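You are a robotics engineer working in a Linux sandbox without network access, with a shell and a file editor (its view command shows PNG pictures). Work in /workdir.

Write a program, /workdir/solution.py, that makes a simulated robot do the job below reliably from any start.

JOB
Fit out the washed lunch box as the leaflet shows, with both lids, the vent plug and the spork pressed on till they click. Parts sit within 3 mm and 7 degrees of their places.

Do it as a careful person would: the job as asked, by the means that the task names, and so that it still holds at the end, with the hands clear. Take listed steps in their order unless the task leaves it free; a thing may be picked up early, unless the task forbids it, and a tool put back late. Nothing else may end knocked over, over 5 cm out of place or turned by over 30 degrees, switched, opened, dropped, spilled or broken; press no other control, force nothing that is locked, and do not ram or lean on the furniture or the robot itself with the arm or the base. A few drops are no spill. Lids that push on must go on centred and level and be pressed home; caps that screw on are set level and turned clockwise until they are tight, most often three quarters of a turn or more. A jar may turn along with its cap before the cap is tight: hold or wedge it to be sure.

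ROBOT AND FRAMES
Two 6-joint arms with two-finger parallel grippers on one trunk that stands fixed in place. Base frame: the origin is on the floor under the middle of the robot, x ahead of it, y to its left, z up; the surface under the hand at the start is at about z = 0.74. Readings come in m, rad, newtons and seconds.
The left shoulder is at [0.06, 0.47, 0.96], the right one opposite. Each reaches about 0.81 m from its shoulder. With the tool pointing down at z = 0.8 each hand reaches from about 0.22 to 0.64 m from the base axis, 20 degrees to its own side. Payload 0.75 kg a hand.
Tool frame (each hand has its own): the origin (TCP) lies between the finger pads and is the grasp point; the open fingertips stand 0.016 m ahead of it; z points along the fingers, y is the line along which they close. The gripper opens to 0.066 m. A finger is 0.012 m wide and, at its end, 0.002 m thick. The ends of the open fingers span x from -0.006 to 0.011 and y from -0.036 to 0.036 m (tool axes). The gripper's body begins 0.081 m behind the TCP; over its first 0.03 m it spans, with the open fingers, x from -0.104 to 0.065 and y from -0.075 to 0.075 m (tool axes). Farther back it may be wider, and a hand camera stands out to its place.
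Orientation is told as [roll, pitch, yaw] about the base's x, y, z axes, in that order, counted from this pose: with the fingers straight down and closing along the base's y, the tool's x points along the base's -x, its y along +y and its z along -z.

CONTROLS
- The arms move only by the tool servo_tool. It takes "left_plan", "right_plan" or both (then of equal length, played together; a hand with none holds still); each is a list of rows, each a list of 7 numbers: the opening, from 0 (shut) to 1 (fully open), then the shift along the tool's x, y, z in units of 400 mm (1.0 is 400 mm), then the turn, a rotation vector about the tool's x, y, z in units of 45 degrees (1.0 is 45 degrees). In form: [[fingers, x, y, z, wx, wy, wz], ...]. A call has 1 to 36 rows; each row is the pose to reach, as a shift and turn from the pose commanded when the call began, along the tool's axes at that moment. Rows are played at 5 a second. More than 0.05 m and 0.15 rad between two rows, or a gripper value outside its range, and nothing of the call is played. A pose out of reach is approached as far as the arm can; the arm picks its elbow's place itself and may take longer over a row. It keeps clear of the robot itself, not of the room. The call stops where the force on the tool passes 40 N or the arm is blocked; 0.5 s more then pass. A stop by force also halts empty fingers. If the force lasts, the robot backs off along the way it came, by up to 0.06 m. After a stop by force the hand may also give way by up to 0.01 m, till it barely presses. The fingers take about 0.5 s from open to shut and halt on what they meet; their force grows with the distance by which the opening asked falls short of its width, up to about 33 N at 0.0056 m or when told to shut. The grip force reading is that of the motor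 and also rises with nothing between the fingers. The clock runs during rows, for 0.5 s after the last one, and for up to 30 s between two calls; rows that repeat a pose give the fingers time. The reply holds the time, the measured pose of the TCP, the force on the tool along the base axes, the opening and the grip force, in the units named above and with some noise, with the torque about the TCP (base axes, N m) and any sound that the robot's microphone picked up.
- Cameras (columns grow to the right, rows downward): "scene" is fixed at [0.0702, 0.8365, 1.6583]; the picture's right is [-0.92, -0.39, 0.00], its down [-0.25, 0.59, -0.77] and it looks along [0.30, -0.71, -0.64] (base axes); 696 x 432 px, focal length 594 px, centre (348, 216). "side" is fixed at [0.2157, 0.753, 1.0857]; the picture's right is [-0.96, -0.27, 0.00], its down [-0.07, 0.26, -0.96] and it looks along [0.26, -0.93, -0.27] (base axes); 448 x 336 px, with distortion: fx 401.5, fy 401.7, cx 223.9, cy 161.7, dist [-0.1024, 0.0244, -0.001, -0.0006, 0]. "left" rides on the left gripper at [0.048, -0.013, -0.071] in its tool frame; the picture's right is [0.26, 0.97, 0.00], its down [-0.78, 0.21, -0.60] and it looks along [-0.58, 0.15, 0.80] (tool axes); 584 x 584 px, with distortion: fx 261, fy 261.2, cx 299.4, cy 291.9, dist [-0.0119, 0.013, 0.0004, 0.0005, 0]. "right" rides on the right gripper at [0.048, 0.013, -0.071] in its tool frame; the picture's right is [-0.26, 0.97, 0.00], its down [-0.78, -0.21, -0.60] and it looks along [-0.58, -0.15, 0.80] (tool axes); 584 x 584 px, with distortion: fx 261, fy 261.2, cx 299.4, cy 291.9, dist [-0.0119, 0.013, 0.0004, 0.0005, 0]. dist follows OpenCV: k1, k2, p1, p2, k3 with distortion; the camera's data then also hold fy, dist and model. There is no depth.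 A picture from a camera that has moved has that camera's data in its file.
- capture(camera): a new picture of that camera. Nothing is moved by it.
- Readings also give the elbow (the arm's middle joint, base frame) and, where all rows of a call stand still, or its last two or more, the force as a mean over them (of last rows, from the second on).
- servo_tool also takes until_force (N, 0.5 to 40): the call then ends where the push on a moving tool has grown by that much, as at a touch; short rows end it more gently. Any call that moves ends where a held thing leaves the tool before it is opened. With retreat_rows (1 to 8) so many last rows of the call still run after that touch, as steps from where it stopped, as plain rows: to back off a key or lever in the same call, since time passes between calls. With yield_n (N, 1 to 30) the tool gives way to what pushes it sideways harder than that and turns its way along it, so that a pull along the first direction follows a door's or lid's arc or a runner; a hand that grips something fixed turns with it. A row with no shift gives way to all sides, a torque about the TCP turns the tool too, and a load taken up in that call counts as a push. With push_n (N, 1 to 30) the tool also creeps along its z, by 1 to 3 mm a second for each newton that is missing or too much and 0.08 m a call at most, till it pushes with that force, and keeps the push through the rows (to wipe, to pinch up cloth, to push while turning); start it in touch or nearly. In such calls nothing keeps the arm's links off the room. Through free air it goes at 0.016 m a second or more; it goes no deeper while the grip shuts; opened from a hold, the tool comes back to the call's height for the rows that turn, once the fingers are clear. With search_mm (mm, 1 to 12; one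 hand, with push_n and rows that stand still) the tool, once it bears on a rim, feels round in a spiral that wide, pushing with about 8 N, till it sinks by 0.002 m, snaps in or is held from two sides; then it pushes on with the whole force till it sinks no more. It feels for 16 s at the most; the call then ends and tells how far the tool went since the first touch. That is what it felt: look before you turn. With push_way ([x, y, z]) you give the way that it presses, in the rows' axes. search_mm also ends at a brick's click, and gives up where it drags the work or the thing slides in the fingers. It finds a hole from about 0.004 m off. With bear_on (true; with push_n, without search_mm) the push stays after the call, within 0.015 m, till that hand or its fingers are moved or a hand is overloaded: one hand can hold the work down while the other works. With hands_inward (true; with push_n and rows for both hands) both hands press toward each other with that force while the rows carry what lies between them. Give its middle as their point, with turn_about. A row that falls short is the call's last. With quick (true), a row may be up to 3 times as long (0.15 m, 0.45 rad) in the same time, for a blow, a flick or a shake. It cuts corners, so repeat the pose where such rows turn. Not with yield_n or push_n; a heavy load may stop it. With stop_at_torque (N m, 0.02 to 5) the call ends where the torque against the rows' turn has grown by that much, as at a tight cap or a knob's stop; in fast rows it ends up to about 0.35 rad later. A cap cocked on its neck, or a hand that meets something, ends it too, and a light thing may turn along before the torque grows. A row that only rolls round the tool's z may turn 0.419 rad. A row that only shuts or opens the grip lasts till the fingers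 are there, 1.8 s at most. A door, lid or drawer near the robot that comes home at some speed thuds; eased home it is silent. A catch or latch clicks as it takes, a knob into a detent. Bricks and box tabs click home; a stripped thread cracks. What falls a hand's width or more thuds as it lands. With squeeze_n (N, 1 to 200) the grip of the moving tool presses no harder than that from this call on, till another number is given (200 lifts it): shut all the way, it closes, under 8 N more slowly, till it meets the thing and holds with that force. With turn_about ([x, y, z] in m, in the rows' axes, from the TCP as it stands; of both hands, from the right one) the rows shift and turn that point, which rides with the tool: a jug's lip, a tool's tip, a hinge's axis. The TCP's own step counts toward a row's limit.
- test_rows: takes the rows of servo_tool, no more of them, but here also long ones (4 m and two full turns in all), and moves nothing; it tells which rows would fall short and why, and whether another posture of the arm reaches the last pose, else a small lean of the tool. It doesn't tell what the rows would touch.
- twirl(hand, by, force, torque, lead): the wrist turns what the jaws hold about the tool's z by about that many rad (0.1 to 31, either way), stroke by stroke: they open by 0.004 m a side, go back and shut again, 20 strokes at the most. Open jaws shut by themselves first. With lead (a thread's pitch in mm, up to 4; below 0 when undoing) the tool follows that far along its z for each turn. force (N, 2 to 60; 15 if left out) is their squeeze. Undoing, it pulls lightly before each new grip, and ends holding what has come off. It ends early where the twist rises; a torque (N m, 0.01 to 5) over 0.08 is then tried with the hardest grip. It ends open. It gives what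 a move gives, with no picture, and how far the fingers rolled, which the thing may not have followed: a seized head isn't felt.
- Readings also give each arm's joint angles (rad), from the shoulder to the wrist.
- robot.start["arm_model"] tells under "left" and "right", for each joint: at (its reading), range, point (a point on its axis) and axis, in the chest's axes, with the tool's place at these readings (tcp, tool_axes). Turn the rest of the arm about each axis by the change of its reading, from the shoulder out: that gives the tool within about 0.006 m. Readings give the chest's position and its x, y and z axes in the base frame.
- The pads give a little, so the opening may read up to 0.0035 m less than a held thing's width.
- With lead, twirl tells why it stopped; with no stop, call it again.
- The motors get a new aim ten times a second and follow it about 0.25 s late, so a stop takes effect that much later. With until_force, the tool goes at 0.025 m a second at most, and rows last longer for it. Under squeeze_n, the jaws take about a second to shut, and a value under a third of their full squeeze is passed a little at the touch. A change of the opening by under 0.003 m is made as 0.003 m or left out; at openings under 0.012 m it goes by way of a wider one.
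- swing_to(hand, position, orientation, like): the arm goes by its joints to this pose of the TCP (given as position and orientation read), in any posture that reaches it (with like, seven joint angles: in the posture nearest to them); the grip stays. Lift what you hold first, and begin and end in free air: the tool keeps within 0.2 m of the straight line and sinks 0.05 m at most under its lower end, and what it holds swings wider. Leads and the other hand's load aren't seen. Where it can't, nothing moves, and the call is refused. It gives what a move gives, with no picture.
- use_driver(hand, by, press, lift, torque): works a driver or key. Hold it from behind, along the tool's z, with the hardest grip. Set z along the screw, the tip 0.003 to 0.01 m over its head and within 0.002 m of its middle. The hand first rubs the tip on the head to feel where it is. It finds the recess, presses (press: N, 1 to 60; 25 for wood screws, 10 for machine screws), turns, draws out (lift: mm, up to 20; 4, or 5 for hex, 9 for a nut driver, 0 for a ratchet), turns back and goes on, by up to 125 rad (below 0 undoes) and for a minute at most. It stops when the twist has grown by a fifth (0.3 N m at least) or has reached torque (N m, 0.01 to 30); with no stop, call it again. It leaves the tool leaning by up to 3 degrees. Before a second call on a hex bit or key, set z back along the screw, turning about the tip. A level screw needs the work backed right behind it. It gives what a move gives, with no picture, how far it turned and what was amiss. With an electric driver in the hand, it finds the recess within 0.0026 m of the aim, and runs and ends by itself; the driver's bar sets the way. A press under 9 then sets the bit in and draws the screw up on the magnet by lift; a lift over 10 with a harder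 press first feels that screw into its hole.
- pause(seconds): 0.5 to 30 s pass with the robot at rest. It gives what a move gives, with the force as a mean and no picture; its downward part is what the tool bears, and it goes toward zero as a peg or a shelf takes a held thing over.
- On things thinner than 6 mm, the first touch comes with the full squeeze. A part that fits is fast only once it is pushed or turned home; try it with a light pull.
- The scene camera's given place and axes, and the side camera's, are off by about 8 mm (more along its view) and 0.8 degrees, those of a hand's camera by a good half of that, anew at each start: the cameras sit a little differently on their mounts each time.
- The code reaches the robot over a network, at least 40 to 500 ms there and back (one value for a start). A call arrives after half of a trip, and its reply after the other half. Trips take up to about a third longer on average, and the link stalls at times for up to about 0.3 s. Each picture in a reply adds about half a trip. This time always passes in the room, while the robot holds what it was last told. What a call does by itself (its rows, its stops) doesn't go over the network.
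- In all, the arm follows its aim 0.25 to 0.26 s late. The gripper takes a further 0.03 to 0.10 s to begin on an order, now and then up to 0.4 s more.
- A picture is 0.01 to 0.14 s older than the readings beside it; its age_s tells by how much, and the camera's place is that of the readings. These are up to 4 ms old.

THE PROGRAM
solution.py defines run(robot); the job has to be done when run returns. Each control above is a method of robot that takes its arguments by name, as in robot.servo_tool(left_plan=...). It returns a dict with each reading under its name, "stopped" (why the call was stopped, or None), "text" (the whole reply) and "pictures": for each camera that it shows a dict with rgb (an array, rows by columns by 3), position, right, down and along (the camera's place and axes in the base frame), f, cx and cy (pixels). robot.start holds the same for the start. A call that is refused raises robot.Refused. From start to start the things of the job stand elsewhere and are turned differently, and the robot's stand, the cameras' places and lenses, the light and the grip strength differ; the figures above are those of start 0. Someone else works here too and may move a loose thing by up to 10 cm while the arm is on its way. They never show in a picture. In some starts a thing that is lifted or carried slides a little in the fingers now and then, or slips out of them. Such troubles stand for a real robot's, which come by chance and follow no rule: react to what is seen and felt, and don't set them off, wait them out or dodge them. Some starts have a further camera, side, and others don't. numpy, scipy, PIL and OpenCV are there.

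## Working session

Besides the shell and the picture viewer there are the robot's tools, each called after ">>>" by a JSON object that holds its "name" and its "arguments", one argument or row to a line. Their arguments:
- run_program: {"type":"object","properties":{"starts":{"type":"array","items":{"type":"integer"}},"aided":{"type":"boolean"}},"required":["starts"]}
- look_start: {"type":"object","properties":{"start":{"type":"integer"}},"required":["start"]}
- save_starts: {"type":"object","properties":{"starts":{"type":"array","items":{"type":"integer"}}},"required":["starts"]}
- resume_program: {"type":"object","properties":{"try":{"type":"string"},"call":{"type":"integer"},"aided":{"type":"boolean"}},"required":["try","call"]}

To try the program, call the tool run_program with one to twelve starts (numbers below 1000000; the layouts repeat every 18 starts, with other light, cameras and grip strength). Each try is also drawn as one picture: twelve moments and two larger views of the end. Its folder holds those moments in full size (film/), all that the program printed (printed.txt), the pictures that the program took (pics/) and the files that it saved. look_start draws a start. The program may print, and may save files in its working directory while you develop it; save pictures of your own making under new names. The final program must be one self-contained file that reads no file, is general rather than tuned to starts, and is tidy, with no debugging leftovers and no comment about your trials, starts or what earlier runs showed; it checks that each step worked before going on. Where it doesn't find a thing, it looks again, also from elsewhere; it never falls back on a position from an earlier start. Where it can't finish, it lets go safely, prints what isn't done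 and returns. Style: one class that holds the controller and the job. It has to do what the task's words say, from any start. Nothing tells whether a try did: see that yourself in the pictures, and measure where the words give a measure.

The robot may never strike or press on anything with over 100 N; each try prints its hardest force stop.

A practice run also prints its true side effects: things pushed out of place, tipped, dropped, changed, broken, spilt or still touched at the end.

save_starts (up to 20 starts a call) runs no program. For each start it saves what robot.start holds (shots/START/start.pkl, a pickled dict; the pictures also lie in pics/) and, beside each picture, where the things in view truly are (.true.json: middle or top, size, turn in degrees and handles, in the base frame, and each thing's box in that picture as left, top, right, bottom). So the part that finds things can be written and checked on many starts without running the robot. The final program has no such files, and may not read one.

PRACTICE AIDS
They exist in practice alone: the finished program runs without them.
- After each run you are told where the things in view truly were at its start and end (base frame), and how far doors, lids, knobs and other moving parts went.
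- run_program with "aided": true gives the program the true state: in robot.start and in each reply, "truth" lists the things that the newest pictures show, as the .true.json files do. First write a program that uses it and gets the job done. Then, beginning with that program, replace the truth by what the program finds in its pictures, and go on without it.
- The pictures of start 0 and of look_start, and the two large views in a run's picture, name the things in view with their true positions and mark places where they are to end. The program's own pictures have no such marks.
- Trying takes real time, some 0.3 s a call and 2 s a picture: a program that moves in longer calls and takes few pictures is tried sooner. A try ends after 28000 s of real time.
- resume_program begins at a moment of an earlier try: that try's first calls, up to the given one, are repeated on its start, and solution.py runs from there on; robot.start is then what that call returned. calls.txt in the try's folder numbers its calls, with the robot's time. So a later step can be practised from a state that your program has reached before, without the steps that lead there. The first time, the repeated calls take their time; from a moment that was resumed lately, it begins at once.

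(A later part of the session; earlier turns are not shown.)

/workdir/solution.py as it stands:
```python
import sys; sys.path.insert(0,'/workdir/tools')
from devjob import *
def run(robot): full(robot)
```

```bash
cd /workdir/tools; sed -n 1740,2140p final.py
```

```text
        except RuntimeError:
            self.handling[name] = RIGHTING[name]
            self.draw_back(plan.taker, opening)
            raise
        giver.held = giver.grip = None
        spots, cost = self.free_spots(name, self.where["box"], 360)
        cost += self.access(plan.taker, spots @ taker.grip, LIFT, opening, self.others(name))
        taker.source = spots[cost.argmin()]
        self.draw_back(plan.hand, RIGHTING[name].width + RIGHTING[name].release)
        self.make_way(plan.taker)
        self.check_grip(self.look(plan.taker))

    def carry(self, hand, target):
        """Take the held thing over the top of everything to above the target, turning it on the way."""
        arm, shoulder = self.arms[hand], SHOULDER[hand]
        start, goal = arm.goal, target @ arm.grip
        height = max(SAFE_HEIGHT - 0.02, goal[2, 3] + 0.012)
        first, last = (self.joints_for(hand, pose) for pose in (start, goal))
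        swing = yaw_of(goal[:, 1:]) - yaw_of(start[:, 1:])
        tilt = turn_of(about(2, swing) @ start[:3, :3] @ goal[:3, :3].T)
        rough = (last - first)[0] - (last - first)[5]
        swing = rough + wrap(swing - rough)
        share = np.linspace(0, 1, 4 + int(max(abs(swing), norm(tilt)) / 0.2))
        ends = [complex(*(pose[:2, 3] - shoulder[:2])) for pose in (start, goal)]
        spots = ends[0] * (ends[1] / ends[0]) ** share
        poses = frame(about(2, swing * (share - 1)) @ turn(np.outer(1 - share, tilt)) @ goal[:3, :3],
                      np.c_[spots.real + shoulder[0], spots.imag + shoulder[1], np.full(len(share), height)])
        self.make_way(hand)
        self.move(hand, *(self.within_reach(hand, pose) for pose in poses))

    def track_veiled_box(self, view, afresh):
        """Update the box's pose from its outline, which shows faintly through the held lid."""
        seen_from, box = inv(self.camera(view)) @ self.scene()["lid"], flatten(self.where["box"], TABLE)
        opaque = self.paint(view, [apply(seen_from, piece.points) for piece in SHAPES["lid"].pieces])
        view.fingers = view.fingers | cv2.dilate(opaque, np.ones((21, 21), np.uint8))
        shifts = (0, -5 * MM, 5 * MM) if afresh else (0,)
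        fit = max((self.fit_pieces(view, VEILED_BOX, box @ level(x, y, 0), STANDING if afresh else UNMOVED,
                                   self.others("box"), reaches=(8 if afresh else 4, 4, 2.5))
                   for x in shifts for y in shifts), key=lambda fit: fit.merit)
        if not self.credible("box", fit) or fit.doubt[:2].max() > 0.6 * MM:
            return False
        self.where["box"] = fit.pose
        return True

    def beacon(self):
        """The thing by which the box is located."""
        return "lid" if "lid" in self.fitted else "box"

    def sight(self, hand, afresh=False, jostled=False):
        """Look at the held part and its host; tells whether the part has slid in the fingers.
        Close to its place the part may hide the host."""
        view, name = self.look(hand), self.arms[hand].held
        slid, host = self.check_grip(view, jostled), self.beacon()
        close = (self.scene()[name] - self.seat_pose(name))[2, 3] < SEATS[name].stops[0] - 0.008
        if name == "lid":
            seen = close or self.track_veiled_box(view, afresh)
        else:
            seen = self.track(view, host, 0 if close else 0.03 if afresh else 0.012) or close
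        if not seen and (afresh or name not in BULKY_PARTS):
            raise RuntimeError(f"the {host} is not where it was")
        return slid

    def line_up(self, hand, offset, height, tolerance, jostled=False):
        """Hold the part at this height over its place, as the camera sees the two."""
        arm = self.arms[hand]
        for _ in range(4):
            self.approach(hand, raised(self.seat_pose(arm.held) @ offset, height) @ arm.grip, tolerance)
            self.sight(hand, jostled=jostled)
            arm.goal = raised(self.seat_pose(arm.held) @ offset, height) @ arm.grip
            miss = self.miss(hand)
            if norm(miss[:2]) < 2.5 * tolerance and norm(miss[3:]) < 3 * DEG:
                self.lower(hand, arm.goal, tolerance)
                return
        raise RuntimeError(f"the {arm.held} does not line up with its place")

    def height_over_seat(self, hand):
        """How far the held part's underside is above its place; a tilt counts for a little,
        as the part may give in the fingers."""
        name = self.arms[hand].held
        corners = grid((-500, 500), (-500, 500), 0) * SHAPES[name].size
        heights = apply(inv(self.seat_pose(name)) @ self.scene()[name], corners)[:, 2]
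        return min(heights.max(), heights.mean() + 0.0012 + 0.1 * (name in DIVIDERS))

    def slide_in(self, hand, offset, jostled):
        """Bring the part down to its place, looking on the way; tells whether it got there."""
        arm, place = self.arms[hand], SEATS[self.arms[hand].held]

        def goal(height, skew=0.0):
            return raised(self.seat_pose(arm.held) @ offset @ frame(about(2, skew)), height) @ arm.grip

        if place.skew:
            skew = max((-place.skew, place.skew), key=lambda skew: self.slack(hand, goal(place.stops[0], skew)))
            self.line_up(hand, offset @ frame(about(2, skew)), place.stops[0], 1 * MM, jostled)
            if not self.lower(hand, goal(place.stops[1], skew), 1 * MM, 0.005) or self.sight(hand):
                return False
            self.move(hand, goal(place.stops[1]))
            if self.sight(hand):
                return False
            self.lower(hand, goal(place.stops[1]), 0.6 * MM, 0.003)
            if self.lower(hand, goal(0.03), 1.5 * MM, 0.003):
                self.lower(hand, goal(place.drop or -0.008), 3 * MM, 0.005)
        else:
            self.line_up(hand, offset, place.stops[0], 1.5 * MM, jostled)
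            self.line_up(hand, offset, place.stops[1], 0.7 * MM)
            self.lower(hand, goal(-0.008), 3 * MM, 0.003)
            self.check_grip(self.look(hand), jostled=True)
        return self.height_over_seat(hand) < place.within

    def press(self, hand, most, travel):
        """Push down, harder and harder and yielding to the sides, till it clicks or the tool has sunk too far."""
        arm, snaps, start = self.arms[hand], self.snaps, self.tool(hand)[2, 3]
        give = jacobian(hand, self.joints(hand), self.working_point(hand))[:3] / STIFFNESS
        for _ in range(20):
            *sideways, upward = self.reading[hand + "_wrist_force"]
            wanted = most - upward
            if self.snaps > snaps or wanted < 1 or self.tool(hand)[2, 3] < start - travel:
                break
            push = np.r_[0.6 * np.array(sideways), -min(wanted, 5 if wanted > 14 else 2.5)]
            if not self.follow(hand, [arm.aim + push @ give]):
                break
        self.relax(hand)

    def release(self, hand):
        """Let go and draw the hand up."""
        arm, how = self.arms[hand], self.handling[self.arms[hand].held]
        self.relax(hand)
        arm.held = arm.grip = None
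        self.set_opening(hand, how.width + how.release)
        self.rise(hand, 0.045)
        arm.goal = raised(arm.goal, 0.045)

    def push_home(self, name):
        """Press with the fingertips on the top of a part that has entered its place; a round one is
        kept level by holding them apart."""
        tools, opening = self.scene()[name] @ PRESSING[name], 0 if SHAPES[name].symmetry else 0.4 * SHAPES[name].size[0]
        costs = {hand: self.access(hand, tools, LIFT, opening, self.others(name)) + 8 * ramp(-tools[:, 2, 2], 1, 0.7)
                 + 0.2 * norm(tools - self.arms[hand].goal, axis=(1, 2)) for hand in HANDS}
        hand = min(costs, key=lambda hand: costs[hand].min())
        if np.isinf(costs[hand].min()):
            raise RuntimeError(f"the {name} cannot be pressed")
        arm, spot, snaps = self.arms[hand], PRESSING[name][costs[hand].argmin()], self.snaps
        self.pushes[name] += 1
        self.set_opening(hand, opening)
        self.travel(hand, raised(self.scene()[name] @ spot, LIFT))
        if not self.track(self.look(hand), self.beacon()):
            raise RuntimeError(f"the {self.beacon()} is not where it was")
        goal = self.scene()[name] @ spot
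        self.approach(hand, raised(goal, 0.009), 1 * MM)
        self.lower(hand, raised(goal, -0.008 - SEATS[name].drop), 3 * MM, 0.003)
        if self.miss(hand)[2] < -0.012 - SEATS[name].drop - SEATS[name].within:
            raise RuntimeError(f"something is in the way over the {name}")
        self.press(hand, 38 if SEATS[name].clicks else 10, 0.006)
        self.rise(hand, LIFT)
        arm.goal = raised(goal, LIFT)
        if self.snaps > snaps:
            self.clicked.add(name)

    def click_in(self, hand, retried):
        """Press the held part on; tells whether it can be let go. Short of a click that is so when it is
        deep enough to stay by itself, or when the fingers only slide down the pot lid."""
        snaps = self.snaps
        self.press(hand, 34, self.height_over_seat(hand) + 0.003)
        if self.snaps > snaps or (self.arms[hand].held == "pot lid" and self.height_over_seat(hand) < -1 * MM):
            return True
        self.check_grip(self.look(hand), jostled=True)
        return self.height_over_seat(hand) < (4.5 if retried else 2.2) * MM

    def insert(self, hand, name, turned):
        place, snaps = SEATS[name], self.snaps
        for attempt, (x, y) in enumerate(((0, 0), (0, 0), (0, 1.5), (0, -1.5), (1.5, 0), (-1.5, 0))):
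            if not attempt or name in BULKY_PARTS:
                hover = raised(self.seat_pose(name) @ turned, place.stops[0])
                aside = 0.04 * (hover @ self.arms[hand].grip)[:3, 0] * (1, 1, 0) * (name in BULKY_PARTS)
                self.carry(hand, frame(position=aside) @ hover)
                self.sight(hand, afresh=True, jostled=attempt > 0)
            entered = self.slide_in(hand, level(x * MM, y * MM, 0) @ turned, attempt > 0)
            if self.snaps > snaps or (entered and (not place.clicks or self.click_in(hand, attempt > 0))):
                break
            self.rise(hand, place.stops[0] + 0.008 - (self.scene()[name] - self.seat_pose(name))[2, 3])
        else:
            raise RuntimeError(f"the {name} does not go into its place")
        self.release(hand)
        self.fitted[name], self.pushes[name] = inv(self.where["box"]) @ self.seat_pose(name), 0
        if self.snaps > snaps:
            self.clicked.add(name)

    def measure(self, name, roll=0.0):
        """Look how a part lies in its place; tells whether it is there. A divider, which may have
        jammed in its guides, is looked at from the side."""
        seat, jams = self.seat_pose(name), [(0, 0)]
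        target = seat[:3, 3] + (0, 0, 0.03)
        hand = min(HANDS, key=lambda hand: norm(target - self.arms[hand].goal[:3, 3]))
        if name in DIVIDERS:
            outward = target - SHOULDER[hand]
            target = target - 0.08 * np.sign(outward @ seat[:3, 1]) * np.cos(roll) * seat[:3, 1]
            roll = wrap(2 * (yaw_of(seat) - np.arctan2(outward[1], outward[0]))) / 2
            jams += [(height, tilt) for height in (3, 6, 9, 12, 16) for tilt in (0, -5, 5)]
        view = self.look_at(hand, target, 0.17, roll=roll)
        if not self.track(view, self.beacon(), 0.03):
            raise RuntimeError(f"the {self.beacon()} is not where it was")
        seat = self.seat_pose(name)
        fits = [self.fit(view, name, raised(seat, height * MM) @ frame(about(1, tilt * DEG)),
                         GUIDED if name in DIVIDERS else SEATED, reaches=(4, 3, 2.5)) for height, tilt in jams]
        if name not in DIVIDERS:
            fits.append(self.search(view, name, seat, 0.015, spread=SEATED * (4, 4, 1, 1, 1, 3)))
        fit = max(fits, key=lambda fit: fit.merit * (1.15 if fit is fits[0] else 1))
        if fit.support < 0.4 or fit.count < 12:
            return False
        if name not in self.clicked:
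            self.fitted[name] = inv(self.where["box"]) @ fit.pose
        return True

    def is_near_seat(self, name, shift, height, angle):
        """Whether a part is within this shift, height and angle of its place."""
        offsets = inv(self.seat_pose(name) @ SHAPES[name].turns) @ self.scene()[name]
        twist = abs(yaw_of(offsets)).min() if SHAPES[name].symmetry else 0
        return (norm(offsets[0, :2, 3]) < shift and abs(offsets[0, 2, 3]) < height
                and np.hypot(twist, lean_of(offsets[0])) < angle)

    def set_down(self, hand, target):
        """Lower the held thing from above the target till it rests, and let it go."""
        name, goal = self.arms[hand].held, target @ self.arms[hand].grip
        self.approach(hand, raised(goal, 0.008), 2 * MM)
        self.lower(hand, raised(goal, -0.008), 4 * MM, 0.003)
        self.release(hand)
        self.lay(name, target)

    def shift(self, name, target, plan):
        """Take a thing to another place on the table, and see where it has come to rest."""
        self.pick(name, plan)
        self.carry(plan.hand, target @ plan.turn)
        self.check_grip(self.look(plan.hand))
        self.set_down(plan.hand, target @ plan.turn)
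        if name in self.shaken or not self.track(self.look(plan.hand), name):
            self.locate(name)

    def tow(self, plan):
        """Draw the rack along by a divider that stands between its pegs."""
        hand, arm, how = plan.hand, self.arms[plan.hand], self.handling[plan.name]
        self.straddle(hand, plan.name, plan.grip)
        start = self.where[plan.name]
        self.set_opening(hand, 0)
        if self.holds(hand):
            self.rise(hand, 0.004)
            for share in (0.25, 0.5, 0.75, 1):
                self.move(hand, start @ level(0, share * plan.way, 0.004, share * plan.yaw) @ plan.grip)
            self.lower(hand, raised(arm.goal, -0.004), 4 * MM, 0.003)
            shift = flatten(self.tool(hand) @ inv(plan.grip), start[2, 3]) @ inv(start)
            self.where.update({name: shift @ self.where[name] for name in (*self.racked(), "rack")})
        self.relax(hand)
        self.set_opening(hand, how.width + how.gap)
        self.rise(hand, LIFT)
        arm.goal = raised(arm.goal, LIFT)

    # ------------------------------------------------------------ the job

    def bring_rack_in_reach(self):
        """Draw the rack nearer if its dividers are hard to get at; tells whether it was moved."""
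        tows = 0
        while tows < 2 and "rack" in self.where and self.rack_cost(np.eye(4)) >= 5:
            for name in ("rack", *self.racked()):
                self.locate(name)
            self.rack_home = self.where["rack"] if self.rack_home is None else self.rack_home
            plan = self.plan_towing()
            if not plan:
                break
            self.tow(plan)
            tows += 1
        return tows > 0

    def put_aside(self, name, box):
        """Take a part to a spot that is handy for going on with it, and clear of the box's place;
        tells whether there was a way to."""
        spot, plan = (self.righting_place if self.has_fallen(name) else self.resting_place)(name, box)
        if plan:
            self.shift(name, spot, plan)
        return plan is not None

    def arrange(self):
        """Bring the rack and the box to where the arms can work with them; tells whether anything was moved."""
        towed = self.bring_rack_in_reach()
        place, in_the_way = self.work_place()
        if place is None:
            return towed
        for name in in_the_way:
            self.locate(name)
            if not self.put_aside(name, place):
                raise RuntimeError(f"the {name} cannot be cleared away")
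        self.locate("box")
        plan = self.plan("box", place, LIFT, self.picks("box"))
        if not plan:
            raise RuntimeError("the box is out of reach")
        self.shift("box", place, plan)
        return True

    def prepare(self, name):
        """Plan how to fit a part, standing it up and moving it or the box first where that is needed."""
        moved = False
        for _ in range(6):
            unfit = self.has_fallen(name) and name not in DIVIDERS
            plan = None if unfit else self.plan_fitting(name)
            handy = name in SMALL_PARTS and not moved
            if plan and (plan.cost < 6 or not handy):
                return plan
            if (handy or self.has_fallen(name)) and self.put_aside(name, self.where["box"]):
                moved = not unfit
            elif plan:
                return plan
            elif self.arrange():
                moved = False
            else:
                break
        raise RuntimeError(f"the {name} is out of reach")

    def sits(self, name):
        return name in self.clicked if SEATS[name].clicks else self.is_near_seat(name, 2.5 * MM, 2.5 * MM, 5 * DEG)

    def has_entered(self, name):
        return name in PRESSING and self.is_near_seat(name, 3.5 * MM, SEATS[name].within + 2 * MM, 10 * DEG)

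    def fit_part(self, name):
        """Put a part in, press it home where that is needed, and see that it sits. One that does not
        yield to pressing is taken out and put in anew."""
        if name not in self.fitted:
            self.locate(name)
            if self.sits(name) or self.has_entered(name) and not (self.pushes[name] > 1 and self.plan_fitting(name)):
                self.fitted[name] = inv(self.where["box"]) @ self.where.pop(name)
        if name not in self.fitted:
            plan = self.prepare(name)
            self.pick(name, plan)
            if self.has_fallen(name):
                self.pass_on(name, plan)
            self.insert(next(hand for hand in HANDS if self.arms[hand].held), name, plan.turn)
        for pushes in range(3):
            if not (self.measure(name) or self.measure(name, np.pi) or name in self.clicked):
                self.shaken.add(name)
                break
            if self.sits(name):
                self.fitted[name] = inv(self.where["box"]) @ self.seat_pose(name)
                self.done.append(name)
                return
            if pushes == 2 or not self.has_entered(name):
                break
            self.push_home(name)
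        self.lay(name, self.where["box"] @ self.fitted.pop(name))
        raise RuntimeError(f"the {name} does not sit in its place")

    def let_go(self):
        """After a setback, draw the hands up, and put back what is still held."""
        for hand, arm in self.arms.items():
            if arm.held and not self.holds(hand):
                name, arm.held = arm.held, None
                self.shaken.add(name)
                self.lay(name, flatten(self.tool(hand) @ inv(arm.grip), TABLE))
            if not arm.held:
                self.set_opening(hand, min(self.reading[hand + "_width"] + 0.01, FULL_OPENING))
            if self.tool(hand)[2, 3] < SAFE_HEIGHT - 0.04:
                self.rise(hand, 0.04)
                arm.goal = self.tool(hand)
            if arm.held:
                self.carry(hand, arm.source)
                self.set_down(hand, arm.source)

    def persist(self, step, *arguments):
        for attempt in range(7):
            try:
                if attempt:
                    self.let_go()
                    self.locate(self.beacon())
                return step(*arguments)
            except (RuntimeError, self.robot.Refused) as setback:
                print(f"Setback: {setback}")
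                self.mishaps += [arm.goal for arm in self.arms.values()]
        raise RuntimeError("too many setbacks")

    def run(self):
        try:
            self.survey()
            self.persist(self.arrange)
            for name in SEATS:
                self.persist(self.fit_part, name)
            print("The lunch box is fitted out.")
        except (RuntimeError, self.robot.Refused) as trouble:
            print(f"Given up, {trouble}. Not done:", ", ".join(name for name in SEATS if name not in self.done))
        self.withdraw()

    def withdraw(self):
        """Get both hands empty and clear of the table."""
        for _ in range(3):
            try:
                self.let_go()
                for hand in HANDS:
                    self.transfer(hand, PARKED[hand])
                return
            except (RuntimeError, self.robot.Refused) as setback:
                print(f"Setback: {setback}")


def run(robot):
    LunchBoxJob(robot).run()
```

```bash
cd /workdir/tools; cp final.py ../solution.py; cp final.py final_092.py; python -c "import ast;ast.parse(open('/workdir/solution.py').read())"; grep -n "open(\|pickle\|truth\|#dev\|imwrite" ../solution.py
```

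```text
(no output)
```

>>> {"name": "run_program", "arguments": {
  "starts": [157,158,159,160,161,162,163,164,165,166,167,168]
}}

```text
start 157: the program ran to its end; ended at 734 s after 559 calls; force stops 0; side effects: none; picture: runs/092_start157/film.png
truly, at the start (base frame, m): lunch box middle [0.527, -0.128, 0.77], turned -85.0 degrees; dressing pot middle [0.307, -0.156, 0.76], turned 178.0 degrees; long divider middle [0.451, 0.134, 0.774], turned -71.0 degrees; short divider middle [0.412, 0.121, 0.774], turned -71.0 degrees; ice pack middle [0.364, -0.023, 0.751], turned -110.0 degrees; dressing pot lid middle [0.606, 0.048, 0.746], turned -38.0 degrees; lunch box lid middle [0.638, -0.381, 0.757], turned 9.0 degrees; vent plug middle [0.339, -0.102, 0.75], turned -150.0 degrees; spork middle [0.408, -0.198, 0.757], turned -93.0 degrees; peg rack middle [0.433, 0.128, 0.755], turned -71.0 degrees; spork rest middle [0.408, -0.193, 0.746], turned -93.0 degrees
truly, at the end (base frame, m): lunch box middle [0.377, -0.009, 0.77], turned 165.0 degrees; dressing pot middle [0.338, 0.032, 0.764], turned -169.0 degrees; long divider middle [0.367, -0.005, 0.768], turned -105.0 degrees; short divider middle [0.33, 0.005, 0.768], turned -15.0 degrees; ice pack middle [0.418, -0.019, 0.755], turned -15.0 degrees; dressing pot lid middle [0.338, 0.032, 0.782], turned 10.0 degrees; lunch box lid middle [0.377, -0.009, 0.811], turned 165.0 degrees; vent plug middle [0.368, -0.043, 0.814], turned -142.0 degrees; spork middle [0.387, 0.026, 0.81], turned 165.0 degrees; juice jug middle [0.37, 0.557, 0.774], turned -90.0 degrees; dust cover middle [0.545, 0.575, 0.778], turned -90.0 degrees; spork rest middle [0.408, -0.193, 0.746],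 turned -93.0 degrees; peg rack middle [0.436, 0.128, 0.755], turned -70.0 degrees
The lunch box is fitted out.

start 158: the program ran to its end; ended at 802 s after 470 calls; force stops 0; side effects: none; picture: runs/092_start158/film.png
truly, at the start (base frame, m): lunch box middle [0.462, -0.1, 0.77], turned -16.0 degrees; dressing pot middle [0.478, 0.089, 0.76], turned 50.0 degrees; long divider middle [0.605, 0.164, 0.774], turned -79.0 degrees; short divider middle [0.565, 0.156, 0.774], turned -79.0 degrees; ice pack middle [0.401, 0.184, 0.751], turned -96.0 degrees; dressing pot lid middle [0.439, 0.275, 0.746], turned -173.0 degrees; lunch box lid middle [0.544, -0.324, 0.757], turned 38.0 degrees; vent plug middle [0.343, -0.406, 0.75], turned -113.0 degrees; spork middle [0.378, -0.29, 0.757], turned -107.0 degrees; spork rest middle [0.379, -0.285, 0.746], turned -107.0 degrees; peg rack middle [0.587, 0.16, 0.755], turned -79.0 degrees
truly, at the end (base frame, m): lunch box middle [0.326, 0.033, 0.77], turned 91.0 degrees; dressing pot middle [0.354, 0.083, 0.764], turned 91.0 degrees; long divider middle [0.326, 0.044, 0.768], turned -179.0 degrees; short divider middle [0.325, 0.083, 0.768], turned -89.0 degrees; ice pack middle [0.327, -0.009, 0.755], turned -89.0 degrees; dressing pot lid middle [0.354, 0.083, 0.782], turned -157.0 degrees; lunch box lid middle [0.326, 0.033, 0.811], turned 91.0 degrees; vent plug middle [0.29, 0.032, 0.814], turned -44.0 degrees; spork middle [0.362, 0.034, 0.81], turned 91.0 degrees; juice jug middle [0.37, 0.556, 0.774], turned -90.0 degrees; dust cover middle [0.545, 0.575, 0.778], turned -90.0 degrees; spork rest middle [0.379, -0.285, 0.746], turned -107.0 degrees; juicer motor base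 middle [0.48, 0.775, 0.779], turned -90.0 degrees
The lunch box is fitted out.

start 159: the program ran to its end; ended at 896 s after 533 calls; force stops 0; side effects: none; picture: runs/092_start159/film.png
truly, at the start (base frame, m): lunch box middle [0.409, -0.071, 0.77], turned 153.0 degrees; dressing pot middle [0.335, 0.323, 0.76], turned 24.0 degrees; long divider middle [0.545, 0.168, 0.774], turned -65.0 degrees; short divider middle [0.507, 0.151, 0.774], turned -65.0 degrees; ice pack middle [0.297, 0.123, 0.751], turned 9.0 degrees; dressing pot lid middle [0.391, 0.14, 0.746], turned -150.0 degrees; lunch box lid middle [0.475, -0.352, 0.757], turned 96.0 degrees; vent plug middle [0.611, -0.098, 0.75], turned -93.0 degrees; spork middle [0.299, -0.267, 0.757], turned -92.0 degrees; spork rest middle [0.299, -0.262, 0.746], turned -92.0 degrees; peg rack middle [0.527, 0.16, 0.755], turned -65.0 degrees
truly, at the end (base frame, m): lunch box middle [0.368, -0.002, 0.77], turned -164.0 degrees; dressing pot middle [0.313, 0.012, 0.764], turned -16.0 degrees; long divider middle [0.357, -0.005, 0.768], turned -74.0 degrees; short divider middle [0.32, -0.016, 0.768], turned 16.0 degrees; ice pack middle [0.409, 0.009, 0.755], turned 16.0 degrees; dressing pot lid middle [0.313, 0.012, 0.782], turned -162.0 degrees; lunch box lid middle [0.368, -0.002, 0.811], turned -164.0 degrees; vent plug middle [0.379, -0.037, 0.815], turned -92.0 degrees; spork middle [0.358, 0.032, 0.81], turned -164.0 degrees; juice jug middle [0.37, 0.556, 0.774], turned -90.0 degrees; dust cover middle [0.545, 0.575, 0.778], turned -90.0 degrees; spork rest middle [0.299, -0.262, 0.746], turned -92.0 degrees; juicer motor base middle [0.48, 0.775, 0.779],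 turned -90.0 degrees; peg rack middle [0.53, 0.161, 0.755], turned -65.0 degrees
Setback: the lid does not lie as expected
The lunch box is fitted out.

start 160: the program ran to its end; ended at 838 s after 565 calls; force stops 0; side effects: none; picture: runs/092_start160/film.png
truly, at the start (base frame, m): lunch box middle [0.534, -0.067, 0.77], turned 154.0 degrees; dressing pot middle [0.407, 0.131, 0.76], turned 169.0 degrees; long divider middle [0.576, 0.122, 0.774], turned -92.0 degrees; short divider middle [0.535, 0.124, 0.774], turned -92.0 degrees; ice pack middle [0.497, 0.307, 0.751], turned 86.0 degrees; dressing pot lid middle [0.365, 0.016, 0.746], turned -19.0 degrees; lunch box lid middle [0.628, -0.362, 0.757], turned -172.0 degrees; vent plug middle [0.561, -0.209, 0.75], turned -180.0 degrees; spork middle [0.337, -0.176, 0.757], turned -104.0 degrees; spork rest middle [0.338, -0.171, 0.746], turned -104.0 degrees; peg rack middle [0.557, 0.123, 0.755], turned -92.0 degrees
truly, at the end (base frame, m): lunch box middle [0.371, 0.0, 0.77], turned -165.0 degrees; dressing pot middle [0.316, 0.015, 0.764], turned 137.0 degrees; long divider middle [0.361, -0.003, 0.768], turned -75.0 degrees; short divider middle [0.324, -0.013, 0.768], turned 16.0 degrees; ice pack middle [0.411, 0.011, 0.755], turned 15.0 degrees; dressing pot lid middle [0.316, 0.015, 0.782], turned -17.0 degrees; lunch box lid middle [0.371, 0.0, 0.811], turned -165.0 degrees; vent plug middle [0.38, -0.035, 0.814], turned -142.0 degrees; spork middle [0.362, 0.035, 0.81], turned -164.0 degrees; juice jug middle [0.37, 0.556, 0.774], turned -90.0 degrees; dust cover middle [0.545, 0.575, 0.778], turned -90.0 degrees; spork rest middle [0.338, -0.171, 0.746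], turned -104.0 degrees
The lunch box is fitted out.

start 161: the program ran to its end; ended at 849 s after 646 calls; force stops 0; side effects: none; picture: runs/092_start161/film.png
truly, at the start (base frame, m): lunch box middle [0.55, -0.173, 0.77], turned 3.0 degrees; dressing pot middle [0.554, 0.025, 0.76], turned -167.0 degrees; long divider middle [0.558, 0.138, 0.774], turned -104.0 degrees; short divider middle [0.518, 0.148, 0.774], turned -104.0 degrees; ice pack middle [0.418, 0.218, 0.751], turned 13.0 degrees; dressing pot lid middle [0.397, 0.025, 0.746], turned 94.0 degrees; lunch box lid middle [0.636, -0.424, 0.757], turned 27.0 degrees; vent plug middle [0.432, -0.037, 0.75], turned -34.0 degrees; spork middle [0.356, -0.246, 0.757], turned -83.0 degrees; spork rest middle [0.356, -0.242, 0.746], turned -83.0 degrees; peg rack middle [0.539, 0.143, 0.755], turned -104.0 degrees
truly, at the end (base frame, m): lunch box middle [0.371, 0.042, 0.77], turned 92.0 degrees; dressing pot middle [0.398, 0.092, 0.764], turned -148.0 degrees; long divider middle [0.37, 0.054, 0.768], turned -178.0 degrees; short divider middle [0.369, 0.092, 0.768], turned -88.0 degrees; ice pack middle [0.372, 0.0, 0.755], turned -89.0 degrees; dressing pot lid middle [0.398, 0.092, 0.782], turned -169.0 degrees; lunch box lid middle [0.371, 0.042, 0.811], turned 92.0 degrees; vent plug middle [0.334, 0.041, 0.814], turned -2.0 degrees; spork middle [0.407, 0.043, 0.81], turned 92.0 degrees; juice jug middle [0.42, 0.506, 0.774], turned -90.0 degrees; dust cover middle [0.595, 0.525, 0.778], turned -90.0 degrees; spork rest middle [0.356, -0.241, 0.746], turned -83.0 degrees; juicer motor base middle [0.53, 0.725, 0.779], turned -90.0 degrees
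Setback: the box slipped out of the fingers
Setback: the lid slipped out of the fingers
The lunch box is fitted out.

start 162: the program ran to its end; ended at 730 s after 536 calls; force stops 0; side effects: none; picture: runs/092_start162/film.png
truly, at the start (base frame, m): lunch box middle [0.516, -0.016, 0.77], turned 173.0 degrees; dressing pot middle [0.368, 0.209, 0.76], turned 2.0 degrees; long divider middle [0.586, 0.151, 0.774], turned -70.0 degrees; short divider middle [0.547, 0.137, 0.774], turned -70.0 degrees; ice pack middle [0.449, 0.242, 0.751], turned -24.0 degrees; dressing pot lid middle [0.331, 0.022, 0.746], turned 104.0 degrees; lunch box lid middle [0.523, -0.385, 0.757], turned 26.0 degrees; vent plug middle [0.507, -0.121, 0.75], turned -131.0 degrees; spork middle [0.313, -0.211, 0.757], turned -102.0 degrees; spork rest middle [0.314, -0.207, 0.746], turned -102.0 degrees; peg rack middle [0.568, 0.145, 0.755], turned -70.0 degrees
truly, at the end (base frame, m): lunch box middle [0.33, 0.02, 0.77], turned 89.0 degrees; dressing pot middle [0.36, 0.069, 0.764], turned 42.0 degrees; long divider middle [0.331, 0.032, 0.768], turned 179.0 degrees; short divider middle [0.331, 0.07, 0.768], turned -91.0 degrees; ice pack middle [0.329, -0.021, 0.755], turned 89.0 degrees; dressing pot lid middle [0.36, 0.069, 0.782], turned 154.0 degrees; lunch box lid middle [0.33, 0.02, 0.811], turned 89.0 degrees; vent plug middle [0.294, 0.021, 0.814], turned -78.0 degrees; spork middle [0.366, 0.02, 0.81], turned 89.0 degrees; juice jug middle [0.37, 0.556, 0.774], turned -90.0 degrees; dust cover middle [0.545, 0.575, 0.778], turned -90.0 degrees; spork rest middle [0.314, -0.207, 0.746], turned -102.0 degrees; juicer motor base middle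 [0.48, 0.775, 0.779], turned -90.0 degrees
The lunch box is fitted out.

start 163: the program ran to its end; ended at 812 s after 556 calls; force stops 0; side effects: none; picture: runs/092_start163/film.png
truly, at the start (base frame, m): lunch box middle [0.531, -0.097, 0.77], turned -76.0 degrees; dressing pot middle [0.363, -0.132, 0.76], turned -135.0 degrees; long divider middle [0.57, 0.095, 0.774], turned -105.0 degrees; short divider middle [0.53, 0.105, 0.774], turned -105.0 degrees; ice pack middle [0.355, -0.043, 0.751], turned 121.0 degrees; dressing pot lid middle [0.527, 0.257, 0.746], turned 102.0 degrees; lunch box lid middle [0.518, -0.295, 0.757], turned -6.0 degrees; vent plug middle [0.454, 0.041, 0.75], turned -40.0 degrees; spork middle [0.344, -0.299, 0.757], turned -59.0 degrees; spork rest middle [0.341, -0.295, 0.746], turned -59.0 degrees; peg rack middle [0.551, 0.1, 0.755], turned -105.0 degrees
truly, at the end (base frame, m): lunch box middle [0.332, 0.005, 0.77], turned 89.0 degrees; dressing pot middle [0.361, 0.054, 0.764], turned -149.0 degrees; long divider middle [0.332, 0.016, 0.768], turned 179.0 degrees; short divider middle [0.332, 0.055, 0.768], turned -91.0 degrees; ice pack middle [0.332, -0.037, 0.755], turned -91.0 degrees; dressing pot lid middle [0.361, 0.054, 0.782], turned 98.0 degrees; lunch box lid middle [0.332, 0.005, 0.811], turned 89.0 degrees; vent plug middle [0.296, 0.005, 0.814], turned -70.0 degrees; spork middle [0.368, 0.004, 0.81], turned 89.0 degrees; juice jug middle [0.37, 0.506, 0.774], turned -90.0 degrees; dust cover middle [0.545, 0.525, 0.778], turned -90.0 degrees; spork rest middle [0.341, -0.294, 0.746], turned -59.0 degrees; juicer motor base middle [0.48, 0.725, 0.779], turned -90.0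 degrees
The lunch box is fitted out.

start 164: the program ran to its end; ended at 872 s after 596 calls; force stops 0; side effects: none; picture: runs/092_start164/film.png
truly, at the start (base frame, m): lunch box middle [0.607, -0.107, 0.77], turned -121.0 degrees; dressing pot middle [0.376, -0.021, 0.76], turned -137.0 degrees; long divider middle [0.631, 0.086, 0.774], turned -87.0 degrees; short divider middle [0.59, 0.083, 0.774], turned -87.0 degrees; ice pack middle [0.574, 0.249, 0.751], turned -72.0 degrees; dressing pot lid middle [0.398, -0.105, 0.746], turned -46.0 degrees; lunch box lid middle [0.582, -0.369, 0.757], turned -178.0 degrees; vent plug middle [0.406, 0.086, 0.75], turned 156.0 degrees; spork middle [0.427, -0.27, 0.757], turned -71.0 degrees; juice jug middle [0.42, 0.556, 0.774], turned -90.0 degrees; juicer motor base middle [0.53, 0.775, 0.779], turned -90.0 degrees; dust cover middle [0.595, 0.575, 0.778], turned -90.0 degrees; spork rest middle [0.425, -0.266, 0.746], turned -71.0 degrees; drive spindle middle [0.415, 0.93, 0.788], turned -90.0 degrees; spindle holder middle [0.415, 0.93, 0.75], turned -90.0 degrees
truly, at the end (base frame, m): lunch box middle [0.418, -0.008, 0.77], turned -165.0 degrees; dressing pot middle [0.364, 0.006, 0.764], turned -166.0 degrees; long divider middle [0.408, -0.011, 0.768], turned -75.0 degrees; short divider middle [0.371, -0.022, 0.768], turned 15.0 degrees; ice pack middle [0.459, 0.002, 0.755], turned -165.0 degrees; dressing pot lid middle [0.364, 0.006, 0.782], turned 6.0 degrees; lunch box lid middle [0.418, -0.008, 0.811], turned -165.0 degrees; vent plug middle [0.428, -0.043, 0.815], turned 151.0 degrees; spork middle [0.409, 0.026, 0.81], turned -165.0 degrees; juice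 jug middle [0.42, 0.556, 0.774], turned -90.0 degrees; dust cover middle [0.595, 0.575, 0.778], turned -90.0 degrees; spork rest middle [0.425, -0.266, 0.746], turned -71.0 degrees; juicer motor base middle [0.53, 0.775, 0.779], turned -90.0 degrees
The lunch box is fitted out.

start 165: the program ran to its end; ended at 922 s after 701 calls; force stops 0; side effects: none; picture: runs/092_start165/film.png
truly, at the start (base frame, m): lunch box middle [0.454, -0.036, 0.77], turned -108.0 degrees; dressing pot middle [0.373, 0.369, 0.76], turned -39.0 degrees; long divider middle [0.552, 0.197, 0.774], turned -103.0 degrees; short divider middle [0.512, 0.206, 0.774], turned -103.0 degrees; ice pack middle [0.33, 0.14, 0.751], turned 114.0 degrees; dressing pot lid middle [0.605, 0.077, 0.746], turned -67.0 degrees; lunch box lid middle [0.557, -0.306, 0.757], turned -60.0 degrees; vent plug middle [0.621, -0.026, 0.75], turned 4.0 degrees; spork middle [0.319, -0.212, 0.757], turned -106.0 degrees; spork rest middle [0.32, -0.207, 0.746], turned -106.0 degrees; juice jug middle [0.37, 0.556, 0.774], turned -90.0 degrees; juicer motor base middle [0.48, 0.775, 0.779], turned -90.0 degrees; dust cover middle [0.545, 0.575, 0.778], turned -90.0 degrees; drive spindle middle [0.365, 0.93, 0.788], turned -90.0 degrees; spindle holder middle [0.365, 0.93, 0.75], turned -90.0 degrees
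truly, at the end (base frame, m): lunch box middle [0.371, 0.018, 0.77], turned 31.0 degrees; dressing pot middle [0.428, 0.018, 0.764], turned -64.0 degrees; long divider middle [0.381, 0.023, 0.768], turned 121.0 degrees; short divider middle [0.414, 0.043, 0.768], turned 31.0 degrees; ice pack middle [0.335, -0.004, 0.755], turned 31.0 degrees; dressing pot lid middle [0.428, 0.018, 0.782], turned -61.0 degrees; lunch box lid middle [0.371, 0.018, 0.811], turned 31.0 degrees; vent plug middle [0.353, 0.048, 0.814], turned 44.0 degrees; spork middle [0.39, -0.013, 0.81], turned 31.0 degrees; juice jug middle [0.37, 0.556, 0.774], turned -90.0 degrees; dust cover middle [0.545, 0.575, 0.778], turned -90.0 degrees; spork rest middle [0.32, -0.207, 0.746], turned -106.0 degrees; juicer motor base middle [0.48, 0.775, 0.779], turned -90.0 degrees; peg rack middle [0.53, 0.202, 0.755], turned -103.0 degrees
Setback: the plug does not lie as expected
The lunch box is fitted out.

start 166: the program ran to its end; ended at 585 s after 454 calls; force stops 0; side effects: none; picture: runs/092_start166/film.png
truly, at the start (base frame, m): lunch box middle [0.463, -0.058, 0.77], turned -36.0 degrees; dressing pot middle [0.452, 0.288, 0.76], turned -3.0 degrees; long divider middle [0.556, 0.185, 0.774], turned -83.0 degrees; short divider middle [0.516, 0.18, 0.774], turned -83.0 degrees; ice pack middle [0.316, 0.262, 0.751], turned 156.0 degrees; dressing pot lid middle [0.359, 0.153, 0.746], turned 75.0 degrees; lunch box lid middle [0.644, -0.345, 0.757], turned 79.0 degrees; vent plug middle [0.293, -0.068, 0.75], turned -57.0 degrees; spork middle [0.43, -0.305, 0.757], turned -65.0 degrees; spork rest middle [0.428, -0.3, 0.746], turned -65.0 degrees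; peg rack middle [0.537, 0.183, 0.755], turned -83.0 degrees
truly, at the end (base frame, m): lunch box middle [0.356, 0.041, 0.77], turned 0.0 degrees; dressing pot middle [0.405, 0.012, 0.764], turned -63.0 degrees; long divider middle [0.367, 0.042, 0.768], turned 90.0 degrees; short divider middle [0.406, 0.041, 0.768], turned -1.0 degrees; ice pack middle [0.314, 0.041, 0.755], turned 0.0 degrees; dressing pot lid middle [0.405, 0.012, 0.782], turned 40.0 degrees; lunch box lid middle [0.356, 0.041, 0.811], turned -1.0 degrees; vent plug middle [0.356, 0.078, 0.814], turned -68.0 degrees; spork middle [0.356, 0.005, 0.81], turned 0.0 degrees; juice jug middle [0.37, 0.556, 0.774], turned -90.0 degrees; dust cover middle [0.545, 0.575, 0.778], turned -90.0 degrees; spork rest middle [0.428, -0.3, 0.746], turned -65.0 degrees; juicer motor base middle [0.48, 0.775, 0.779], turned -90.0 degrees; peg rack middle [0.535, 0.183, 0.755], turned -83.0 degrees
The lunch box is fitted out.

start 167: the program ran to its end; ended at 673 s after 501 calls; force stops 0; side effects: none; picture: runs/092_start167/film.png
truly, at the start (base frame, m): lunch box middle [0.506, -0.043, 0.77], turned -94.0 degrees; dressing pot middle [0.424, 0.132, 0.76], turned 146.0 degrees; long divider middle [0.531, 0.154, 0.774], turned -89.0 degrees; short divider middle [0.49, 0.154, 0.774], turned -89.0 degrees; ice pack middle [0.521, 0.329, 0.751], turned -55.0 degrees; dressing pot lid middle [0.355, -0.103, 0.746], turned 53.0 degrees; lunch box lid middle [0.503, -0.267, 0.757], turned -102.0 degrees; vent plug middle [0.406, 0.023, 0.75], turned -69.0 degrees; spork middle [0.363, -0.227, 0.757], turned -72.0 degrees; spork rest middle [0.361, -0.222, 0.746], turned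 -72.0 degrees; peg rack middle [0.512, 0.154, 0.755], turned -89.0 degrees
truly, at the end (base frame, m): lunch box middle [0.362, 0.015, 0.77], turned 1.0 degrees; dressing pot middle [0.411, -0.013, 0.764], turned 118.0 degrees; long divider middle [0.373, 0.015, 0.768], turned 91.0 degrees; short divider middle [0.411, 0.016, 0.768], turned -179.0 degrees; ice pack middle [0.32, 0.014, 0.755], turned -180.0 degrees; dressing pot lid middle [0.411, -0.013, 0.782], turned 83.0 degrees; lunch box lid middle [0.362, 0.015, 0.811], turned 1.0 degrees; vent plug middle [0.362, 0.051, 0.814], turned -128.0 degrees; spork middle [0.362, -0.021, 0.81], turned 1.0 degrees; juice jug middle [0.37, 0.556, 0.774], turned -90.0 degrees; dust cover middle [0.545, 0.575, 0.778], turned -90.0 degrees; spork rest middle [0.361, -0.222, 0.746], turned -72.0 degrees; peg rack middle [0.514, 0.154, 0.755], turned -90.0 degrees
The lunch box is fitted out.

start 168: the program ran to its end; ended at 846 s after 526 calls; force stops 0; side effects: none; picture: runs/092_start168/film.png
truly, at the start (base frame, m): lunch box middle [0.543, -0.138, 0.77], turned -93.0 degrees; dressing pot middle [0.378, -0.136, 0.76], turned -16.0 degrees; long divider middle [0.471, 0.063, 0.774], turned -77.0 degrees; short divider middle [0.431, 0.054, 0.774], turned -77.0 degrees; ice pack middle [0.499, 0.191, 0.751], turned -76.0 degrees; dressing pot lid middle [0.34, 0.125, 0.746], turned 79.0 degrees; lunch box lid middle [0.503, -0.37, 0.757], turned -64.0 degrees; vent plug middle [0.278, -0.292, 0.75], turned -103.0 degrees; spork middle [0.364, -0.382, 0.757], turned -94.0 degrees; peg rack middle [0.452, 0.058, 0.755], turned -77.0 degrees; spork rest middle [0.364, -0.377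, 0.746], turned -94.0 degrees
truly, at the end (base frame, m): lunch box middle [0.329, -0.018, 0.77], turned 90.0 degrees; dressing pot middle [0.358, 0.031, 0.764], turned 143.0 degrees; long divider middle [0.329, -0.007, 0.768], turned 180.0 degrees; short divider middle [0.329, 0.032, 0.768], turned -90.0 degrees; ice pack middle [0.329, -0.06, 0.755], turned 90.0 degrees; dressing pot lid middle [0.358, 0.031, 0.782], turned 140.0 degrees; lunch box lid middle [0.329, -0.018, 0.811], turned 90.0 degrees; vent plug middle [0.293, -0.018, 0.814], turned -28.0 degrees; spork middle [0.365, -0.018, 0.81], turned 90.0 degrees; juice jug middle [0.37, 0.456, 0.774], turned -90.0 degrees; spork rest middle [0.364, -0.377, 0.746], turned -94.0 degrees; dust cover middle [0.545, 0.475, 0.778], turned -90.0 degrees; juicer motor base middle [0.48, 0.675, 0.779], turned -90.0 degrees; drive spindle middle [0.365, 0.83, 0.788], turned -90.0 degrees; spindle holder middle [0.365, 0.83, 0.75], turned -90.0 degrees
The lunch box is fitted out.
```

```bash
cd /workdir; ls runs/092_start161; for s in 157 158 159 160 161 162 163 164 165 166 167 168; do echo -n "$s: "; grep -c -i "snap" runs/092_start$s/calls.txt; done; head -c 600 runs/092_start161/calls.txt; cat > tools/check092.py <<'E'
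import numpy as np
# box x,y,yaw; pot; long(x,y,yaw); short; ice; potlid; lid; plug; spork
D={157:[(.377,-.009,165),(.338,.032),(.367,-.005,-105),(.33,.005,-15),(.418,-.019,-15),(.338,.032),(.377,-.009,165),(.368,-.043),(.387,.026,165)],
158:[(.326,.033,91),(.354,.083),(.326,.044,-179),(.325,.083,-89),(.327,-.009,-89),(.354,.083),(.326,.033,91),(.29,.032),(.362,.034,91)],
159:[(.368,-.002,-164),(.313,.012),(.357,-.005,-74),(.32,-.016,16),(.409,.009,16),(.313,.012),(.368,-.002,-164),(.379,-.037),(.358,.032,-164)],
160:[(.371,0,-165),(.316,.015),(.361,-.003,-75),(.324,-.013,16),(.411,.011,15),(.316,.015),(.371,0,-165),(.38,-.035),(.362,.035,-164)],
161:[(.371,.042,92),(.398,.092),(.37,.054,-178),(.369,.092,-88),(.372,0,-89),(.398,.092),(.371,.042,92),(.334,.041),(.407,.043,92)],
162:[(.33,.02,89),(.36,.069),(.331,.032,179),(.331,.07,-91),(.329,-.021,89),(.36,.069),(.33,.02,89),(.294,.021),(.366,.02,89)],
163:[(.332,.005,89),(.361,.054),(.332,.016,179),(.332,.055,-91),(.332,-.037,-91),(.361,.054),(.332,.005,89),(.296,.005),(.368,.004,89)],
164:[(.418,-.008,-165),(.364,.006),(.408,-.011,-75),(.371,-.022,15),(.459,.002,-165),(.364,.006),(.418,-.008,-165),(.428,-.043),(.409,.026,-165)],
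165:[(.371,.018,31),(.428,.018),(.381,.023,121),(.414,.043,31),(.335,-.004,31),(.428,.018),(.371,.018,31),(.353,.048),(.39,-.013,31)],
166:[(.356,.041,0),(.405,.012),(.367,.042,90),(.406,.041,-1),(.314,.041,0),(.405,.012),(.356,.041,-1),(.356,.078),(.356,.005,0)],
167:[(.362,.015,1),(.411,-.013),(.373,.015,91),(.411,.016,-179),(.32,.014,-180),(.411,-.013),(.362,.015,1),(.362,.051),(.362,-.021,1)],
168:[(.329,-.018,90),(.358,.031),(.329,-.007,180),(.329,.032,-90),(.329,-.06,90),(.358,.031),(.329,-.018,90),(.293,-.018),(.365,-.018,90)]}
N=["pot","long","short","ice","potlid","lid","plug","spork"]
P=[(49,-29,0,0),(11,0,90,360),(50,0,0,180),(-43,0,0,180),(49,-29,0,0),(0,0,0,360),(0,36,0,0),(0,-36,0,360)]
for s,d in D.items():
    b=d[0];a=np.radians(b[2]);R=np.array([[np.cos(a),np.sin(a)],[-np.sin(a),np.cos(a)]]);o=[]
    for n,p,q in zip(N,P,d[1:]):
        l=R@(np.array(q[:2])-b[:2])*1000;e=np.hypot(*(l-p[:2]))
        t=((q[2]-b[2]-p[2]+p[3]/2)%p[3]-p[3]/2) if p[3] else 0
        o.append(f"{n} {e:.1f}/{t:.0f}")
    print(s,*o,sep="  ")
E
python tools/check092.py
```

```text
calls.txt
film
film.png
pics
printed.txt
solution.py
157: 0
158: 0
159: 0
160: 0
161: 0
162: 0
163: 0
164: 0
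165: 0
166: 0
167: 0
168: 0
1 3.6 s servo_tool
2 4.4 s swing_to
3 5.4 s servo_tool
4 7.2 s servo_tool
5 8.0 s swing_to
6 9.0 s servo_tool
7 10.6 s servo_tool
8 10.7 s capture
9 12.8 s servo_tool
10 12.9 s capture
11 14.9 s servo_tool
12 15.0 s capture
13 16.9 s servo_tool
14 17.0 s capture
15 20.1 s servo_tool
16 21.7 s servo_tool
17 21.8 s capture
18 23.9 s servo_tool
19 23.9 s capture
20 26.0 s servo_tool
21 26.1 s capture
22 28.0 s servo_tool
23 28.1 s capture
24 34.1 s servo_tool
25 34.2 s capture
26 38.4 s servo_tool
27 38.4 s capture
28 42.0 s servo_tool
29 42.1 s capture
30 50.4 s servo_tool
31 51.4 s servo_tool
3157  pot 0.9/0  long 1.3/0  short 1.7/0  ice 1.2/0  potlid 0.9/0  lid 0.0/0  plug 0.8/0  spork 0.7/0
158  pot 0.5/0  long 0.2/0  short 0.1/0  ice 1.0/0  potlid 0.5/0  lid 0.0/0  plug 0.4/0  spork 0.4/0
159  pot 0.4/0  long 0.4/0  short 0.2/0  ice 0.9/0  potlid 0.4/0  lid 0.0/0  plug 1.1/0  spork 0.6/0
160  pot 0.4/0  long 0.6/0  short 1.3/1  ice 1.5/0  potlid 0.4/0  lid 0.0/0  plug 0.4/0  spork 0.4/1
161  pot 0.3/0  long 1.2/0  short 0.3/0  ice 1.1/-1  potlid 0.3/0  lid 0.0/0  plug 1.1/0  spork 0.3/0
162  pot 0.5/0  long 1.3/0  short 0.1/0  ice 2.0/0  potlid 0.5/0  lid 0.0/0  plug 0.4/0  spork 0.6/0
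163  pot 1.0/0  long 0.2/0  short 0.9/0  ice 1.2/0  potlid 1.0/0  lid 0.0/0  plug 0.6/0  spork 0.4/0
164  pot 1.6/0  long 0.6/0  short 1.7/0  ice 1.2/0  potlid 1.6/0  lid 0.0/0  plug 0.7/0  spork 0.8/0
165  pot 0.4/0  long 0.9/0  short 0.8/0  ice 0.9/0  potlid 0.4/0  lid 0.0/0  plug 1.0/0  spork 0.5/0
166  pot 0.0/0  long 1.0/0  short 0.0/-1  ice 1.0/0  potlid 0.0/0  lid 0.0/-1  plug 1.0/0  spork 0.0/0
167  pot 0.5/0  long 0.2/0  short 1.0/0  ice 1.0/-1  potlid 0.5/0  lid 0.0/0  plug 0.6/0  spork 0.6/0
168  pot 0.0/0  long 0.0/0  short 0.0/0  ice 1.0/0  potlid 0.0/0  lid 0.0/0  plug 0.0/0  spork 0.0/0
```

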